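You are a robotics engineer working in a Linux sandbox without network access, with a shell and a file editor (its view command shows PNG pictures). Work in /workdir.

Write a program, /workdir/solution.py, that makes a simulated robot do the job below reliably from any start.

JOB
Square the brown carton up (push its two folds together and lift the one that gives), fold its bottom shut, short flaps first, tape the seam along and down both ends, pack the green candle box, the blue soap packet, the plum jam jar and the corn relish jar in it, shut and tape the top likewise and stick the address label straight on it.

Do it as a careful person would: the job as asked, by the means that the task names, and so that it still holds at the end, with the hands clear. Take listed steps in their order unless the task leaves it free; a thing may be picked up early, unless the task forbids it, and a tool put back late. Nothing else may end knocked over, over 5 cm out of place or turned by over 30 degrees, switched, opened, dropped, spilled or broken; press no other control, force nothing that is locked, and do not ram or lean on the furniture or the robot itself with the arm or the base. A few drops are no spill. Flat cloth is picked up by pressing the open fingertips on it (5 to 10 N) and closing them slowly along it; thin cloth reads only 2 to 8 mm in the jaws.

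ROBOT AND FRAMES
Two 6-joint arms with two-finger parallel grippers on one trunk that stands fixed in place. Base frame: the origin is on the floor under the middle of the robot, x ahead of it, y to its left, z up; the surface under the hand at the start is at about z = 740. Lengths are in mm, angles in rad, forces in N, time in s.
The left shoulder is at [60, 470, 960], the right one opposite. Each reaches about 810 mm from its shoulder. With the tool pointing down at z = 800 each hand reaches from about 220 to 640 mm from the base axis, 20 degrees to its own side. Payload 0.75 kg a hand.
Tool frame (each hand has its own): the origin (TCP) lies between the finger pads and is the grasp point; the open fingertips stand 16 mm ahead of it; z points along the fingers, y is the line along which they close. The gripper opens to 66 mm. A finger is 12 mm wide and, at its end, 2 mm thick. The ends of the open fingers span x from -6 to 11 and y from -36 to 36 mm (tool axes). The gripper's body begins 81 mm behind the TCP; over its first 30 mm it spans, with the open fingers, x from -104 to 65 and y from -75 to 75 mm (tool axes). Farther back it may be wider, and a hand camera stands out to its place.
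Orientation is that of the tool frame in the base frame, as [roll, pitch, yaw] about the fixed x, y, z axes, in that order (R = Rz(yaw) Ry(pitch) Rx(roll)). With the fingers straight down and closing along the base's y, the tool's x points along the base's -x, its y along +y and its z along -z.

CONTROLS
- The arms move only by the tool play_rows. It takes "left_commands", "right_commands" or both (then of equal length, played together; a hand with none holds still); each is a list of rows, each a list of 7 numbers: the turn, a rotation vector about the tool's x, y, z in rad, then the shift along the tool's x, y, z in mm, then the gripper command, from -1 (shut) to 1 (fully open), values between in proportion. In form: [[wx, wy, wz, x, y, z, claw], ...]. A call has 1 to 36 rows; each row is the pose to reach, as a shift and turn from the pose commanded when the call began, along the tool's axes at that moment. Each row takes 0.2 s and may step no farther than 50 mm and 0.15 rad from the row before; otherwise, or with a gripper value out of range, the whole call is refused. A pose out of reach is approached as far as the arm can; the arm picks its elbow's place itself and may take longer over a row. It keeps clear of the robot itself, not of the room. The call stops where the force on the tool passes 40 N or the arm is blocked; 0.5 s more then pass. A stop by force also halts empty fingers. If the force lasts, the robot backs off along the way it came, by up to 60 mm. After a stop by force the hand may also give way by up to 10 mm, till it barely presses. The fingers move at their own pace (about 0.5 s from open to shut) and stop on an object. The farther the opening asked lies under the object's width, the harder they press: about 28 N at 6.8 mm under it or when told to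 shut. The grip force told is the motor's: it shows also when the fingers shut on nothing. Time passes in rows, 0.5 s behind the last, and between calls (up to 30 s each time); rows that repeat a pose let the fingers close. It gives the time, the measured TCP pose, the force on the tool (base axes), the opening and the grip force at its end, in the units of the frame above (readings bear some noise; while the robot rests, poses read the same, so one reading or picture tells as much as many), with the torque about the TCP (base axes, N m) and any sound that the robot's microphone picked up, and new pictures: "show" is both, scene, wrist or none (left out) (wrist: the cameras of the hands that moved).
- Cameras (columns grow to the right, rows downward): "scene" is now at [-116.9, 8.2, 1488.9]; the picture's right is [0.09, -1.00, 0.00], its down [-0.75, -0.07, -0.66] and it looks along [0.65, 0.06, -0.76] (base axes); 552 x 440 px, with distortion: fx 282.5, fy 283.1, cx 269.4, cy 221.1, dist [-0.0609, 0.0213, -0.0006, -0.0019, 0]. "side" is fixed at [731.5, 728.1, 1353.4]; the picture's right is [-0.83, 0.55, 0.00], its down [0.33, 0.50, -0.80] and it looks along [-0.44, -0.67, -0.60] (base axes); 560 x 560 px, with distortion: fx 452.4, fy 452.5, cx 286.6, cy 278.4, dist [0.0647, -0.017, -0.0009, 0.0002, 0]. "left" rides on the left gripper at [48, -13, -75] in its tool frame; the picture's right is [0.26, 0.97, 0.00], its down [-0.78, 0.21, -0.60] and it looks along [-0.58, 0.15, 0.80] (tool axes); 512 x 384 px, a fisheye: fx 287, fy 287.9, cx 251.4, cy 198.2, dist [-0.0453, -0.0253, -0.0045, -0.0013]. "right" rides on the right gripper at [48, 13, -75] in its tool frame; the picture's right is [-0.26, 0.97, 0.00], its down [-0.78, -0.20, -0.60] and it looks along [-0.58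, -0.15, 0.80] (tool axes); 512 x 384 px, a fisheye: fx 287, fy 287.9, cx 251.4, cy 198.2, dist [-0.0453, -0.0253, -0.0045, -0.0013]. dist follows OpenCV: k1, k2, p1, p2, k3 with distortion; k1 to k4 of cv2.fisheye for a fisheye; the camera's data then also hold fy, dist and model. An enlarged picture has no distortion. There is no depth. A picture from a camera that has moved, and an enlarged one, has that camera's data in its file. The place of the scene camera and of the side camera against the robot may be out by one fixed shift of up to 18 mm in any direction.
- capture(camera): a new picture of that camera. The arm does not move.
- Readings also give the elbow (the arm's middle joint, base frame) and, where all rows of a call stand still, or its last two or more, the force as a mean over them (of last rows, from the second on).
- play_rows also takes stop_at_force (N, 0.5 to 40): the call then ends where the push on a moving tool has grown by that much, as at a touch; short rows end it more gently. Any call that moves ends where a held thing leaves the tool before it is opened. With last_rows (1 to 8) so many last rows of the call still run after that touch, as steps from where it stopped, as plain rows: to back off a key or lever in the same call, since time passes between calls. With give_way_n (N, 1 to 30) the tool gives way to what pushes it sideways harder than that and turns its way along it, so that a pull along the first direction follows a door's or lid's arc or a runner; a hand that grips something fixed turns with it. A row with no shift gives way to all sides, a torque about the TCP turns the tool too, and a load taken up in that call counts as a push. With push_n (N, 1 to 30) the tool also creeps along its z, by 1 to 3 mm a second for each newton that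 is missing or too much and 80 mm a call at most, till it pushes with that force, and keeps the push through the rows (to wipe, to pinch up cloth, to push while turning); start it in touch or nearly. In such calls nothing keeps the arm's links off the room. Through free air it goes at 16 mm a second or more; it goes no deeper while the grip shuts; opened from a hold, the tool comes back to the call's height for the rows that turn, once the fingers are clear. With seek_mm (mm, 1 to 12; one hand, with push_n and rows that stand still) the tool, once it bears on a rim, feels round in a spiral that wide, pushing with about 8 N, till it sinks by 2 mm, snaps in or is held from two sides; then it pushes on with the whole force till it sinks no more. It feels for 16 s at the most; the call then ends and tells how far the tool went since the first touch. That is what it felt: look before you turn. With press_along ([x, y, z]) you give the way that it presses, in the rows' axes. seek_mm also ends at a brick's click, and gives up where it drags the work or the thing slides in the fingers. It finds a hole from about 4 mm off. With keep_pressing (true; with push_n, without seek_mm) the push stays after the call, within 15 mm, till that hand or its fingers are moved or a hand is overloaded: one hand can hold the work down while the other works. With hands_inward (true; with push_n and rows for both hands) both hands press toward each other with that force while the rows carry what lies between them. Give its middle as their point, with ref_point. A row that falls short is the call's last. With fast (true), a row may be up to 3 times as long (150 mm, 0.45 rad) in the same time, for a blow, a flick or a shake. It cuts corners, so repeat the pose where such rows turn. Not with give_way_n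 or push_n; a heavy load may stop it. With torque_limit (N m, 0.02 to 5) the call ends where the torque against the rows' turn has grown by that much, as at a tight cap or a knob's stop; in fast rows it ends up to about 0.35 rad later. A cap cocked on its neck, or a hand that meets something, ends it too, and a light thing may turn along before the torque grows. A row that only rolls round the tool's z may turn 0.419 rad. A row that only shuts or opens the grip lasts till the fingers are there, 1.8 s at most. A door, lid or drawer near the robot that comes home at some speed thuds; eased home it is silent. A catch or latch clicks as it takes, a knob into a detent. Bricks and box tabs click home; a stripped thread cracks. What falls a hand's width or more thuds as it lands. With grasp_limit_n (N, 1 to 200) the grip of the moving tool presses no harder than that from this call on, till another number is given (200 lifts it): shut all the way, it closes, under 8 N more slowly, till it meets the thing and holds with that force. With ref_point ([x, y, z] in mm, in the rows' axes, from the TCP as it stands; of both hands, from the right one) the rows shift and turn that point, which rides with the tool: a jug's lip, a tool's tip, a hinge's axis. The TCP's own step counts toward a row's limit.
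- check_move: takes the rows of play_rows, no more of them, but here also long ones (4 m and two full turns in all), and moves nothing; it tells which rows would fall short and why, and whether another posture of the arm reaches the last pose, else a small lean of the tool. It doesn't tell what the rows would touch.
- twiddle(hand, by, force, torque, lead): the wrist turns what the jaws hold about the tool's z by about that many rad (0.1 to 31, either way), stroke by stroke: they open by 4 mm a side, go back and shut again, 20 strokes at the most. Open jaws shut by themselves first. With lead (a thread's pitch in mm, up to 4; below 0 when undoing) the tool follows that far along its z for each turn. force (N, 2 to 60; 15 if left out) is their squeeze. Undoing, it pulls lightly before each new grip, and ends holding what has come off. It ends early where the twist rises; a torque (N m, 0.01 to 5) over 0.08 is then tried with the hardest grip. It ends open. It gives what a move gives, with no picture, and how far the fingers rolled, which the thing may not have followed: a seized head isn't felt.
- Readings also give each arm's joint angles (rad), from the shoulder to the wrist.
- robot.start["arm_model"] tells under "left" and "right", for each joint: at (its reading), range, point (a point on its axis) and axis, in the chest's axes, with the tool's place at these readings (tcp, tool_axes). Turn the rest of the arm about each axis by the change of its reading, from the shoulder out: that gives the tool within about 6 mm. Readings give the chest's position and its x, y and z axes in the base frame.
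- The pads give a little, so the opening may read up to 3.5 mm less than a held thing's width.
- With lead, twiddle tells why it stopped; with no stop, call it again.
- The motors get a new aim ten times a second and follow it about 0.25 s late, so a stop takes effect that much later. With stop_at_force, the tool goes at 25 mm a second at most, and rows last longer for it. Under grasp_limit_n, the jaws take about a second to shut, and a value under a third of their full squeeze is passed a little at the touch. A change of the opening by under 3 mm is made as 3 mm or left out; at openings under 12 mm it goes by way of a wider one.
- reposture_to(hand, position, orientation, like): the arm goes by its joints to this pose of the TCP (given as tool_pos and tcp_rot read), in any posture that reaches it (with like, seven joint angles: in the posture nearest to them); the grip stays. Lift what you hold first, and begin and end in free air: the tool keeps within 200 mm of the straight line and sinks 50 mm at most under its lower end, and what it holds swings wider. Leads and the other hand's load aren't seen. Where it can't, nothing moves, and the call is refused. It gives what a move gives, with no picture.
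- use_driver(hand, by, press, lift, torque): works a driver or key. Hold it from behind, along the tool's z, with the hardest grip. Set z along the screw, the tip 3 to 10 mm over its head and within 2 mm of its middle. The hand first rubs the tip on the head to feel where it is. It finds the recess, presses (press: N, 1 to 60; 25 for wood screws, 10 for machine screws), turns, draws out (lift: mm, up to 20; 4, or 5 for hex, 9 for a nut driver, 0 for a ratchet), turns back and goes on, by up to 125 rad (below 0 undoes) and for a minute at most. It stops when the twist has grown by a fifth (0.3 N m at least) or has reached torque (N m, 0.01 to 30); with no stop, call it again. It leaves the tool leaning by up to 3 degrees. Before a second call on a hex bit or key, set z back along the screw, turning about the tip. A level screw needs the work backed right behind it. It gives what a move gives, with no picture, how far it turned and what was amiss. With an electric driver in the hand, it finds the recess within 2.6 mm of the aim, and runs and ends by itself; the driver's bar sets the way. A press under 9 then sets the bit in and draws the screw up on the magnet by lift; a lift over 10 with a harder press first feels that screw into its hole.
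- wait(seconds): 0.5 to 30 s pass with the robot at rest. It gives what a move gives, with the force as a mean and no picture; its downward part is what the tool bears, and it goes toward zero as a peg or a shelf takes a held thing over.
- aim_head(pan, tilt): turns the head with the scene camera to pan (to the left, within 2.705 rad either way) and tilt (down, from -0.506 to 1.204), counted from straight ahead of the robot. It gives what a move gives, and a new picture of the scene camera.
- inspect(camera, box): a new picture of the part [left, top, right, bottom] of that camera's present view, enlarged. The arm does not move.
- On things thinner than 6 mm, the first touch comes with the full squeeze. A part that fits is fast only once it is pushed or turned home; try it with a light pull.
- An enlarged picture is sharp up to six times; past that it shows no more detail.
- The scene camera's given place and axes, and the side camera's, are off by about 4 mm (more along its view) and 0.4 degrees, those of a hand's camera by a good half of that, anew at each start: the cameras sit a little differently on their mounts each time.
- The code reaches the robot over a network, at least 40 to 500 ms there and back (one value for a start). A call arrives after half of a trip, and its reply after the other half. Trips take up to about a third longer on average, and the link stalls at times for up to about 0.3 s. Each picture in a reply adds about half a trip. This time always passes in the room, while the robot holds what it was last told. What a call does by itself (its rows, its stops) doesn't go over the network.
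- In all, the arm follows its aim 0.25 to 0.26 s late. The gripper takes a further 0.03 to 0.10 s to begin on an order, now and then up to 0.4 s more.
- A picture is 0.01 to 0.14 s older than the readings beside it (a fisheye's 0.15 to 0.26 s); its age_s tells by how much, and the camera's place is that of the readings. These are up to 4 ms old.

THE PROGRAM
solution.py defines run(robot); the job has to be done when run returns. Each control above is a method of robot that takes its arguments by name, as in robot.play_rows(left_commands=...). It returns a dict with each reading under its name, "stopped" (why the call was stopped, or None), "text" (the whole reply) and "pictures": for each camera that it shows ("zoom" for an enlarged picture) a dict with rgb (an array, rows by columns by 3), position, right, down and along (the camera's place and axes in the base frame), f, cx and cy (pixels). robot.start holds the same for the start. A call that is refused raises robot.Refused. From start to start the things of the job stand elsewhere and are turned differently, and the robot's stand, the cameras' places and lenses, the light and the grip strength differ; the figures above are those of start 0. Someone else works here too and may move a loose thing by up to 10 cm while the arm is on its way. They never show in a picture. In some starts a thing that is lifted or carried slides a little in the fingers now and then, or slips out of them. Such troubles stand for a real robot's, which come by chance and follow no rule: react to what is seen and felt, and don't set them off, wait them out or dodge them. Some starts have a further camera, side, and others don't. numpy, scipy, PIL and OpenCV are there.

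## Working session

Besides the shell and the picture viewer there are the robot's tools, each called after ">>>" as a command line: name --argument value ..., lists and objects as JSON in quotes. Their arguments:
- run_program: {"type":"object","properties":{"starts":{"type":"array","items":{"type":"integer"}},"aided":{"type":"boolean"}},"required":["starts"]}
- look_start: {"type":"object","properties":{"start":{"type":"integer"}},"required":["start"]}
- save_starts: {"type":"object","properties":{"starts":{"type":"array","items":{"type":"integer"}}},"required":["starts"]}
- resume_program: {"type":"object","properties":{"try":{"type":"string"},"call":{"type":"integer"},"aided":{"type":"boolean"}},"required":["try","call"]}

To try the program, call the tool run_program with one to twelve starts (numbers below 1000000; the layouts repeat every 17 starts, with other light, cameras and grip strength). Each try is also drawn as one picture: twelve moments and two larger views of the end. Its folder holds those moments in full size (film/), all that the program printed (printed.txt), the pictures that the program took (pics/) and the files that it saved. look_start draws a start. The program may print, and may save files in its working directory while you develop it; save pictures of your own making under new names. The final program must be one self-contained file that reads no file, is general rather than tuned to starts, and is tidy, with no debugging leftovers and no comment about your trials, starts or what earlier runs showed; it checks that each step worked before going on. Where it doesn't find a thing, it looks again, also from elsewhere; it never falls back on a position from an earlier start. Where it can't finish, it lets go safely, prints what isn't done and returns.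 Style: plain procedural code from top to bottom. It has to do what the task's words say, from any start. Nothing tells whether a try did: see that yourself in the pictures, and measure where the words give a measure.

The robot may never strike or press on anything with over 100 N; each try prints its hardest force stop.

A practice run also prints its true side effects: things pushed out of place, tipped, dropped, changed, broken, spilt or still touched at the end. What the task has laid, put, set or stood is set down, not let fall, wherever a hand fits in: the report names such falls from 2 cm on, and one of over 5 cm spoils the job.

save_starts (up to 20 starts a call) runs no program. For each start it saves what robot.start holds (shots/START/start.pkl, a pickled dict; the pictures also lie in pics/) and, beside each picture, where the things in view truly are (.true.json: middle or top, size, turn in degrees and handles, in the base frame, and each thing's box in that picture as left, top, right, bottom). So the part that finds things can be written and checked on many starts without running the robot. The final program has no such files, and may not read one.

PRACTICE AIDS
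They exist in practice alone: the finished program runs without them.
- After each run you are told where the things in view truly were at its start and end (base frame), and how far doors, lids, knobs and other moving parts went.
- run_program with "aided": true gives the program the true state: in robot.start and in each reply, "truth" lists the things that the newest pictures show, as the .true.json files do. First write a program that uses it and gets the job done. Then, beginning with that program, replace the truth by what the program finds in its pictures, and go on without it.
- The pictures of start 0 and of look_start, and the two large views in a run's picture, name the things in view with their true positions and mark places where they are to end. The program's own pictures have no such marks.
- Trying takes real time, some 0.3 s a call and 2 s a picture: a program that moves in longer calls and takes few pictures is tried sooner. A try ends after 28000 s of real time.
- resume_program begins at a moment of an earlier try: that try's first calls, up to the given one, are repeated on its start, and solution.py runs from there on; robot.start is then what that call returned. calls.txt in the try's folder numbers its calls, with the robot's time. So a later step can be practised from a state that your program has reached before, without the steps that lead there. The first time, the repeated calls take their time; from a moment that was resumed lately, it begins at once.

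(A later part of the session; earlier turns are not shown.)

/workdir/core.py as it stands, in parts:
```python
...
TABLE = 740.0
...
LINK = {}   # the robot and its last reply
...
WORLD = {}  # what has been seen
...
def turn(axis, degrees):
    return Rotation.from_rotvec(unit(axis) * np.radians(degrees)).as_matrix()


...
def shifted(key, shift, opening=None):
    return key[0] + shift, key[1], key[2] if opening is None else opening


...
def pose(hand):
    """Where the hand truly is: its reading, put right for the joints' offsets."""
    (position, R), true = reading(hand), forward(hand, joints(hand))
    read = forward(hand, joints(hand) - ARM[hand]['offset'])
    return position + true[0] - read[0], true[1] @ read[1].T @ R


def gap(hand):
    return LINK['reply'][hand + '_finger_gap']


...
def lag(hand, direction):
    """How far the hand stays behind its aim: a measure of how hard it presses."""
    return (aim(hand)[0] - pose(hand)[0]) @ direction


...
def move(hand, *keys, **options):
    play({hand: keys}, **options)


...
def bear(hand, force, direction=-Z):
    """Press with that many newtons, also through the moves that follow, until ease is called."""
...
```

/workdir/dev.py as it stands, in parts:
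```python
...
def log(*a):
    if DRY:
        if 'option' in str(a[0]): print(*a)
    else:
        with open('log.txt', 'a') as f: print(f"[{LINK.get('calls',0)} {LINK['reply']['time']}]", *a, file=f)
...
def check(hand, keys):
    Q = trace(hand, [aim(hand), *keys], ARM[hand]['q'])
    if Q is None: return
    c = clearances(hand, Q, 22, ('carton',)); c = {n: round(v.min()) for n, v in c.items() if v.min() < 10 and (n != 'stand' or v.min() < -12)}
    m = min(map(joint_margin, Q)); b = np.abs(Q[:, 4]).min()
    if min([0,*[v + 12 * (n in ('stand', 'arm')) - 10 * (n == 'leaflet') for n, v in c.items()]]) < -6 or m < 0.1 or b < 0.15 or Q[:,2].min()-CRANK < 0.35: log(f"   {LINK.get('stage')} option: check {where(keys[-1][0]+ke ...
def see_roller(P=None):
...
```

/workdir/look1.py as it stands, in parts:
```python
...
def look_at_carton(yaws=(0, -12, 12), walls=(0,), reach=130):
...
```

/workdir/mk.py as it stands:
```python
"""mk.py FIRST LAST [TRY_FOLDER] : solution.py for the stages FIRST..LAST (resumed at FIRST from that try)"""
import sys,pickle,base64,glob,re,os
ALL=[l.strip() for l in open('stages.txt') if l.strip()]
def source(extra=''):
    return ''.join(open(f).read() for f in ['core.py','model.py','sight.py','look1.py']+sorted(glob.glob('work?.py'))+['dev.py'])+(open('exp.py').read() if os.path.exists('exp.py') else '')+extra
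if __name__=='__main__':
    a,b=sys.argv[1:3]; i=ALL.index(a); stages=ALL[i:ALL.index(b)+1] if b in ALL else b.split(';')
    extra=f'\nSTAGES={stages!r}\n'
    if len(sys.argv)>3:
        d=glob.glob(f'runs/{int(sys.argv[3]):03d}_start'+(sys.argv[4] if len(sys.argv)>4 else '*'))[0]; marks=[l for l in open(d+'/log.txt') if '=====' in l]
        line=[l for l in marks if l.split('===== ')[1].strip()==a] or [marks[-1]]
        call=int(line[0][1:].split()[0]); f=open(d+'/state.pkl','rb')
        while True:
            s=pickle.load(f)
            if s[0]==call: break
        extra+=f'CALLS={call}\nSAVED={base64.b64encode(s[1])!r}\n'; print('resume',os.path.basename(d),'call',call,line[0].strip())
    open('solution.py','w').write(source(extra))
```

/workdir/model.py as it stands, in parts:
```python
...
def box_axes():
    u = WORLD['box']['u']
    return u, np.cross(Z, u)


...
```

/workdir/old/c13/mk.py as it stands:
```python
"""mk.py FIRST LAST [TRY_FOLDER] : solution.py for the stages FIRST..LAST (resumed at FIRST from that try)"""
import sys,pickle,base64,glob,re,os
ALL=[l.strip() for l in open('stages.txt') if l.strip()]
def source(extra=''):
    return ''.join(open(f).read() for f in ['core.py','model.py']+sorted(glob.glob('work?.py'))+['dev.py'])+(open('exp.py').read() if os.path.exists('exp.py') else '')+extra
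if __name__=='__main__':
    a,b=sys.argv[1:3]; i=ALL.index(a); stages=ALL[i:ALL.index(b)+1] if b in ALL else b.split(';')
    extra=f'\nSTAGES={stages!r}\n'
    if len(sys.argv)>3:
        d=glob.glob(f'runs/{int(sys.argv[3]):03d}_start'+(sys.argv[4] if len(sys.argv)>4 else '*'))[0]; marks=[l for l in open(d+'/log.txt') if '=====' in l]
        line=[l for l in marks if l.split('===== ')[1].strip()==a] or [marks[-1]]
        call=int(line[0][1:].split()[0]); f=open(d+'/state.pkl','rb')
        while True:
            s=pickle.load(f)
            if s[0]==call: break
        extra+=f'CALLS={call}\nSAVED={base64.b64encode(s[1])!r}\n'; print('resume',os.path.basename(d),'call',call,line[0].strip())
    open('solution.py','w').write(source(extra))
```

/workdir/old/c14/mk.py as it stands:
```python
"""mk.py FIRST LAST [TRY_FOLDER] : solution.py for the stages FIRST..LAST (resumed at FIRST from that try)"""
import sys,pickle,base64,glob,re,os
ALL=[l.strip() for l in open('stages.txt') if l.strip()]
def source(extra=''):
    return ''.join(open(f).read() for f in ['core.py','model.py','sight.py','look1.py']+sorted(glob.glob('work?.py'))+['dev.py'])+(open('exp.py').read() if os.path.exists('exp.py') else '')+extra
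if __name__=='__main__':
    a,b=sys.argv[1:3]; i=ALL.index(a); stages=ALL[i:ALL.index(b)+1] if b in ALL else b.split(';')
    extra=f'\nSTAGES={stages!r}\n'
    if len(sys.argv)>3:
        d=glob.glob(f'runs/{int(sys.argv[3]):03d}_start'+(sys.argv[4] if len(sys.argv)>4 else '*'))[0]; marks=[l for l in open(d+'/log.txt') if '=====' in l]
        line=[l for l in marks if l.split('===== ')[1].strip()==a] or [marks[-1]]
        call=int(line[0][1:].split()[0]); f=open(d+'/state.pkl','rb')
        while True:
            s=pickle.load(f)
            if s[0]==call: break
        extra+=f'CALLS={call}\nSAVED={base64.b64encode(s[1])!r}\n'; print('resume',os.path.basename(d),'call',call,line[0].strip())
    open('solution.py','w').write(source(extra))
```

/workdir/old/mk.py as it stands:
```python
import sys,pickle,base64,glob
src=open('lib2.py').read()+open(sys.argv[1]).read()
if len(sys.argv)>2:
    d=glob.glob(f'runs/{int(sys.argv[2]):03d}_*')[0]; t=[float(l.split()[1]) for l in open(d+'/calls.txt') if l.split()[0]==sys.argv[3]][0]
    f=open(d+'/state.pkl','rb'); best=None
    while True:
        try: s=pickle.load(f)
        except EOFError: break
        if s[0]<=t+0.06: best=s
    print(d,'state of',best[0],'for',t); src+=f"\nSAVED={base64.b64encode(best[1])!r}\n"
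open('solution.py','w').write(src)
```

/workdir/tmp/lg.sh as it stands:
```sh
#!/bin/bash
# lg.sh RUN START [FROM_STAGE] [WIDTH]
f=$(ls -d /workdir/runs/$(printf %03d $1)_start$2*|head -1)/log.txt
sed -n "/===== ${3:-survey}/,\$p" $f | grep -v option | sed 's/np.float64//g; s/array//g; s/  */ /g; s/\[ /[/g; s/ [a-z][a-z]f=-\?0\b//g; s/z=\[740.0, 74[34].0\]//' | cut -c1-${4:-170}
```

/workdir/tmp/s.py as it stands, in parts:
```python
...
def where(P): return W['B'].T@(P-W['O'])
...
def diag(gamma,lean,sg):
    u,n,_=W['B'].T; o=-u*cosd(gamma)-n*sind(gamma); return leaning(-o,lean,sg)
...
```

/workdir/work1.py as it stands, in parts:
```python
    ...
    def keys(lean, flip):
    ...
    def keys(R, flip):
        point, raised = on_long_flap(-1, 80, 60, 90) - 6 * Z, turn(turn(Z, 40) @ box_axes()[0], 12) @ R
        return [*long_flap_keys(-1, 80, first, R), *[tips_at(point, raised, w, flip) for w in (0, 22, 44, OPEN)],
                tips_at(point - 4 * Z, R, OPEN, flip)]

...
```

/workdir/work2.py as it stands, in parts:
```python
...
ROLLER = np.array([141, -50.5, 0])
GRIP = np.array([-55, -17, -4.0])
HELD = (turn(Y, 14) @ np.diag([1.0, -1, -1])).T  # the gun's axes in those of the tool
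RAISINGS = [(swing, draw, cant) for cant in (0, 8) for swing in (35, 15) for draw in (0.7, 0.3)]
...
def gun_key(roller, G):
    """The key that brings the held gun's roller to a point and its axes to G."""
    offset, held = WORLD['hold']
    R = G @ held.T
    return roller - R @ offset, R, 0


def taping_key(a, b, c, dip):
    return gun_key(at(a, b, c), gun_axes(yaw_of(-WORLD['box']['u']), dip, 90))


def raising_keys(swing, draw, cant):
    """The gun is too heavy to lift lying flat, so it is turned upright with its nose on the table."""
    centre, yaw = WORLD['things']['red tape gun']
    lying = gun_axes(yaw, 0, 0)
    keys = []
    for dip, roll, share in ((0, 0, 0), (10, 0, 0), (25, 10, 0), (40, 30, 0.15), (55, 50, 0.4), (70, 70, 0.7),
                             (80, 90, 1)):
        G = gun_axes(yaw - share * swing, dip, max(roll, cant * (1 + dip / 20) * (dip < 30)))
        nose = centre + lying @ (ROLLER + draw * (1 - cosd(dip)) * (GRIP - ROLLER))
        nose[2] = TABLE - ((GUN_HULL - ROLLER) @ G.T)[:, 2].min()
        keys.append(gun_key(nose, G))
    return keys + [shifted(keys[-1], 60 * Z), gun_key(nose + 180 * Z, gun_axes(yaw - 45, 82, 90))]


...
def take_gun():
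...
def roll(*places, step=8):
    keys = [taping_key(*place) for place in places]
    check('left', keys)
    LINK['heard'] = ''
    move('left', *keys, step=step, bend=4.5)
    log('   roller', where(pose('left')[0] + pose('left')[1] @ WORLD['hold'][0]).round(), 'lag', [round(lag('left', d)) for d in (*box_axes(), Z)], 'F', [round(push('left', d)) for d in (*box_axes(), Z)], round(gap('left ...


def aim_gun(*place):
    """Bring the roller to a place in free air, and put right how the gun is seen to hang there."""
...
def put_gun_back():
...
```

View /workdir/tmp/m.png

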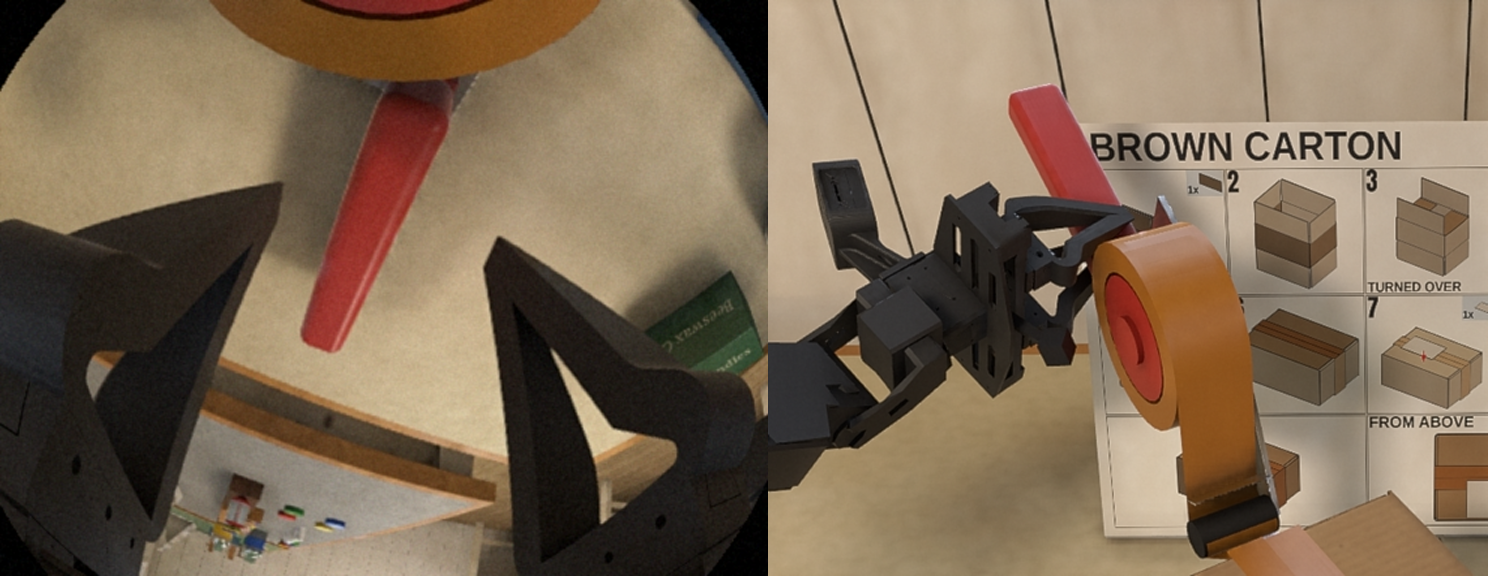

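```bash
cd /workdir && cat > exp.py <<'E'

def e1(lean, x, z):
    global HELD, GRIP
    put_gun_back()
    HELD = (turn(Y, lean) @ np.diag([1.0, -1, -1])).T; GRIP = np.array([x, -17, z])
    take_gun()
    roll((40, 170, 50, 85), (-120, 120, 50, 90), (-165, 45, 25, 92), step=25)
    aim_gun(-165, 45, -20, 92)
    bear('right', 22)
    roll((-160, 45, -62, 92), (-145, 45, -62, 92))
    out = []
    for a in (-145, -128, -120, -112, -104, -96):
        move('left', taping_key(a, 45, -62, 92), step=4); u, n = box_axes()
        out.append(f"{where(pose('left')[0] + pose('left')[1] @ WORLD['hold'][0])[0]:.0f}/{lag('left', u):.0f}/{gap('left')}/{np.array(LINK['reply']['left_wrist_torque']) @ n:.2f}")
    log('RES', lean, x, z, *out)
    roll((-165, 45, -50, 92), (-165, 45, 25, 92), (-120, 120, 50, 90), (40, 170, 50, 85), step=25)
    look_at_carton()
E
python3 mk.py tape_seam 'e1(14,-46,-4.);e1(25,-53,-4.);e1(25,-66,-4.);e1(33,-58,-4.)' 83 1
```

```text
resume 083_start1 call 254 [254 457.8] ===== tape_seam
```

>>> resume_program --try "083_start1" --call 254 --aided true

```text
start 1: the program ran to its end; ended at 748 s after 123 calls; force stops 0; side effects: farm carton back bottom is still touched; farm carton front bottom is still touched; picture: runs/086_start1/film.png
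truly, at the start (base frame, mm): brown carton middle [415.0, 105.0, 742.0], turned -90.0 degrees; green candle box middle [333.0, 484.0, 760.0], turned -99.0 degrees; brown carton inside top [370.0, 105.0, 828.0], turned -90.0 degrees; blue soap packet middle [410.0, 298.0, 755.0], turned -4.0 degrees; plum jam jar middle [335.0, 375.0, 773.0], turned 77.0 degrees; corn relish jar middle [324.0, 295.0, 773.0], turned -175.0 degrees; address label middle [495.0, -300.0, 815.0], turned -90.0 degrees; brown carton back bottom flap middle [321.0, -65.0, 752.0], turned to 0.0 degrees (shut 90.0, open 0.0); brown carton back wall middle [415.0, -65.0, 752.0], turned to 178.0 degrees (shut 90.0, open 0.0); brown carton front bottom flap middle [321.0, 105.0, 742.0], turned to 0.0 degrees (shut 90.0, open 0.0); brown carton left bottom flap middle [325.0, 140.0, 749.0], turned to 0.0 degrees (shut 90.0, open 0.0); brown carton back top flap middle [509.0, -65.0, 752.0], turned to 0.0 degrees (shut 90.0, open 0.0); brown carton left wall middle [415.0, 140.0, 749.0], turned to 2.0 degrees (shut 90.0, open 0.0); brown carton front top flap middle [509.0, 105.0, 742.0], turned to 0.0 degrees (shut 90.0, open 0.0); brown carton left top flap middle [505.0, 140.0, 749.0], turned to 0.0 degrees (shut 90.0, open 0.0); red tape gun middle [550.0, 406.0, 769.0], turned -82.0 degrees
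truly, at the end (base frame, mm): brown carton middle [317.0, 84.0, 876.0], turned -147.0 degrees; green candle box middle [333.0, 484.0, 760.0], turned -99.0 degrees; brown carton inside top [364.0, 11.0, 921.0], turned -147.0 degrees; blue soap packet middle [420.0, 329.0, 755.0], turned -4.0 degrees; plum jam jar middle [335.0, 375.0, 773.0], turned 77.0 degrees; corn relish jar middle [324.0, 295.0, 773.0], turned -175.0 degrees; address label middle [495.0, -300.0, 815.0], turned -90.0 degrees; brown carton left bottom flap middle [428.0, 53.0, 922.0], turned to 91.9 degrees (shut 90.0, open 0.0); brown carton back bottom flap middle [385.0, -28.0, 927.0], turned to 90.4 degrees (shut 90.0, open 0.0); brown carton front bottom flap middle [340.0, 48.0, 927.0], turned to 90.4 degrees (shut 90.0, open 0.0); brown carton left wall middle [465.0, 75.0, 876.0], turned to 89.0 degrees (shut 90.0, open 0.0); brown carton back wall middle [408.0, -64.0, 876.0], turned to 91.0 degrees (shut 90.0, open 0.0); brown carton right bottom flap middle [296.0, -33.0, 921.0], turned to 92.5 degrees (shut 90.0, open 0.0); brown carton right wall middle [260.0, -56.0, 876.0], turned to 89.0 degrees (shut 90.0, open 0.0); brown carton left top flap middle [465.0, 75.0, 787.0], turned to 0.8 degrees (shut 90.0, open 0.0); brown carton front top flap middle [318.0, 83.0, 783.0], turned to 1.7 degrees (shut 90.0, open 0.0)
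truly, parts that move: brown carton back bottom flap turns from 90 (shut) to 0 (open) degrees: 0 at the start, 0 to 90.4 on the way, 90.4 at the end; brown carton back wall turns from 90 (shut) to 0 (open) degrees: 178 at the start, 90.5 to 178 on the way, 91 at the end; brown carton front bottom flap turns from 90 (shut) to 0 (open) degrees: 0 at the start, 0 to 90.4 on the way, 90.4 at the end; brown carton left bottom flap turns from 90 (shut) to 0 (open) degrees: 0 at the start, 0 to 91.9 on the way, 91.9 at the end; brown carton back top flap turns from 90 (shut) to 0 (open) degrees: 0 at the start, 0 to 0 on the way, 0 at the end; brown carton left wall turns from 90 (shut) to 0 (open) degrees: 2 at the start, 2 to 89.5 on the way, 89 at the end; brown carton front top flap turns from 90 (shut) to 0 (open) degrees: 0 at the start, 0 to 2.2 on the way, 1.7 at the end; brown carton left top flap turns from 90 (shut) to 0 (open) degrees: 0 at the start, 0 to 0.8 on the way, 0.8 at the end
TROUBLE in e1(25,-66,-4.) the work does not stay put ['e1:2026', 'take_gun:1522', 'grip:1499', 'approach:529']
```

```bash
cd /workdir; tmp/lg.sh 86 1 e1 190 | grep 'RES\|held\|TROUB\|!!\|look' | head -40
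```

```text
[258 461.8] held [1. -1. -0. 1. 2. -5.] m 0.56 roller [318. 223. -116.] err c [-3. -0. -3.] h [3. 2. -6.]
[282 524.4] held [2. -2. 0. -0. 0. 0.] m 0.50 roller [-164. 46. -23.] err c [2. -0. -6.] h [2. 0. -6.]
[293 538.7] RES 14 -46 -4.0 -143/-1/21.9/-0.04 -134/3/21.9/0.33 -130/6/21.9/0.46 -124/7/22.3/0.63 -117/7/22.8/0.61 -111/9/23.3/0.61
[295 543.0] look [364. 10.] yaw 32 wall 90 m 0.92 err [1. -0. -1. 1.] bbf=90 fbf=90 lbf=92 rbf=92
[298 549.0] held [5. -2. -2. 1. -4. -1.] m 0.62 roller [330. 211. -118.] err c [1. -0. -4.] h [1. 2. -5.]
[324 613.3] held [3. -2. 0. 1. -1. 1.] m 0.48 roller [-166. 41. -20.] err c [2. -2. -7.] h [2. -0. -7.]
[328 616.7] held [3. -2. 0. 1. -1. 0.] m 0.48 roller [-165. 45. -20.] err c [3. -1. -7.] h [2. -0. -7.]
[335 627.2] RES 25 -53 -4.0 -145/0/21.8/-0.10 -133/2/21.8/0.13 -129/5/21.8/0.35 -124/7/21.9/0.50 -118/7/22.4/0.59 -111/8/23.0/0.66
[337 631.8] look [364. 10.] yaw 32 wall 90 m 0.91 err [1. -0. -1. 1.] bbf=90 fbf=90 lbf=92 rbf=92
[340 637.2] held [4. -1. -3. 1. -3. -2.] m 0.59 roller [283. 171. -118.] err c [-0. -0. -4.] h [1. 1. -5.]
[375 746.7] TROUBLE the work does not stay put
```

```bash
cd /workdir && export OMP_NUM_THREADS=1; tmp/lg.sh 86 1 e1 190 | grep 'saw tape' | cut -c1-80; python3 - <<'E'
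s=open('work2.py').read()
s=s.replace("GRIP = np.array([-55, -17, -4.0])","GRIP = np.array([-60, -17, -4.0])").replace("turn(Y, 14) @","turn(Y, 30) @")
s=s.replace('''    for dip, roll, share in ((0, 0, 0), (10, 0, 0), (25, 10, 0), (40, 30, 0.15), (55, 50, 0.4), (70, 70, 0.7),
                             (80, 90, 1)):''','''    for dip, roll, share, height in ((0, 0, 0, 0), (10, 0, 0, 0), (25, 10, 0, 0), (42, 28, 0.15, 0),
                                     (60, 42, 0.4, 0), (74, 60, 0.7, 35), (80, 90, 1, 90)):''')
s=s.replace("nose[2] = TABLE - ((","nose[2] = TABLE + height - ((").replace("[shifted(keys[-1], 60 * Z), gun_key(nose + 180 * Z,","[shifted(keys[-1], 30 * Z), gun_key(nose + 110 * Z,")
open('work2.py','w').write(s)
E
rm exp.py; python3 dry.py 2>&1 | grep -v "option (\|slide\|drag" | sed 's/stick_label:l(arm=-1.)//; s/option: check//; s/calls.*cpu [0-9]*//' | awk '/^---/{n=0} n++<4' | cut -c1-150 | tr '\n' ' ' | fold -w 2000
```

```text
[265 485.2] saw tape [546. 409. -91.] m 0.64
[269 496.8] saw tape [551. 410. -89.] m 0.70 err [8. -4. 1.]
[305 572.6] saw tape [544. 409. -91.] m 0.63
[309 584.0] saw tape [549. 410. -89.] m 0.75 err [8. -3. 1.]
[347 660.2] saw tape [546. 409. -92.] m 0.65
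[351 671.8] saw tape [550. 428. -90.] m 0.30 err [8. 16. 1.]
[354 681.8] saw tape [546. 409. -92.] m 0.65
[358 693.2] saw tape [549. 430. -90.] m 0.26 err [7. 18. 1.]
[361 703.4] saw tape [546. 409. -92.] m 0.65
[365 715.2] saw tape [550. 428. -90.] m 0.30 err [8. 16. 1.]
[368 725.2] saw tape [546. 409. -92.] m 0.65
[372 736.7] saw tape [550. 427. -90.] m 0.29 err [8. 15. 1.]
[375 746.7] saw tape [546. 409. -92.] m 0.65
--- 0: 287   --- 1: 290   --- 2: 296   --- 3: 297   --- 4: 306   --- 5: 291  take_gun:l(m=0.01) put_gun_back:l(m=0.01) take_gun():l(m=0.01) put_gun_back():l(m=0.01)  --- 6: 306  stick_label:r(stand=-18)  --- 7: 283   --- 8: 82   TROUBLE in take_gun the left hand cannot reach [629. 367. 825.] ['take_gun:1522', 'grip:1499', 'approach:521', 'choose:1951', 'choose:460'] --- 9: 301   --- 10: 307  clear_goods:r(feeder=-17)  TROUBLE in stick_label the left hand cannot reach [450. -31. 939.] ['stick_label:1914', 'move:286', 'play:256', 'commands_for:240'] --- 11: 295  clear_goods:r(feeder=-17) take_gun:l(m=0.07) put_gun_back:l(m=0.07) take_gun():l(m=0.07) put_gun_back():l(m=0.07) stick_label:r(stand=-28 --- 12: 289   --- 13: 289   --- 14: 80   TROUBLE in take_gun the left hand cannot reach [515. 433. 825.] ['take_gun:1522', 'grip:1499', 'approach:521', 'choose:1951', 'choose:460'] --- 15: 304  stick_label:r(stand=-30)  --- 16: 280  turn_over:r(table=-21,feeder=-7)  
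```

```bash
cd /workdir && ls && wc -l *.py
```

```text
core.py
dev.py
dry.py
dry_more.py
lib2.py
look1.py
mk.py
model.py
old
pics
runs
shots
sight.py
solution.py
stages.txt
start0
tmp
vis.py
work1.py
work2.py
work3.py
work4.py
   538 core.py
   105 dev.py
    61 dry.py
     0 dry_more.py
   324 lib2.py
   224 look1.py
    17 mk.py
    57 model.py
   238 sight.py
  2041 solution.py
    26 vis.py
   393 work1.py
   181 work2.py
   200 work3.py
    84 work4.py
  4489 total
```

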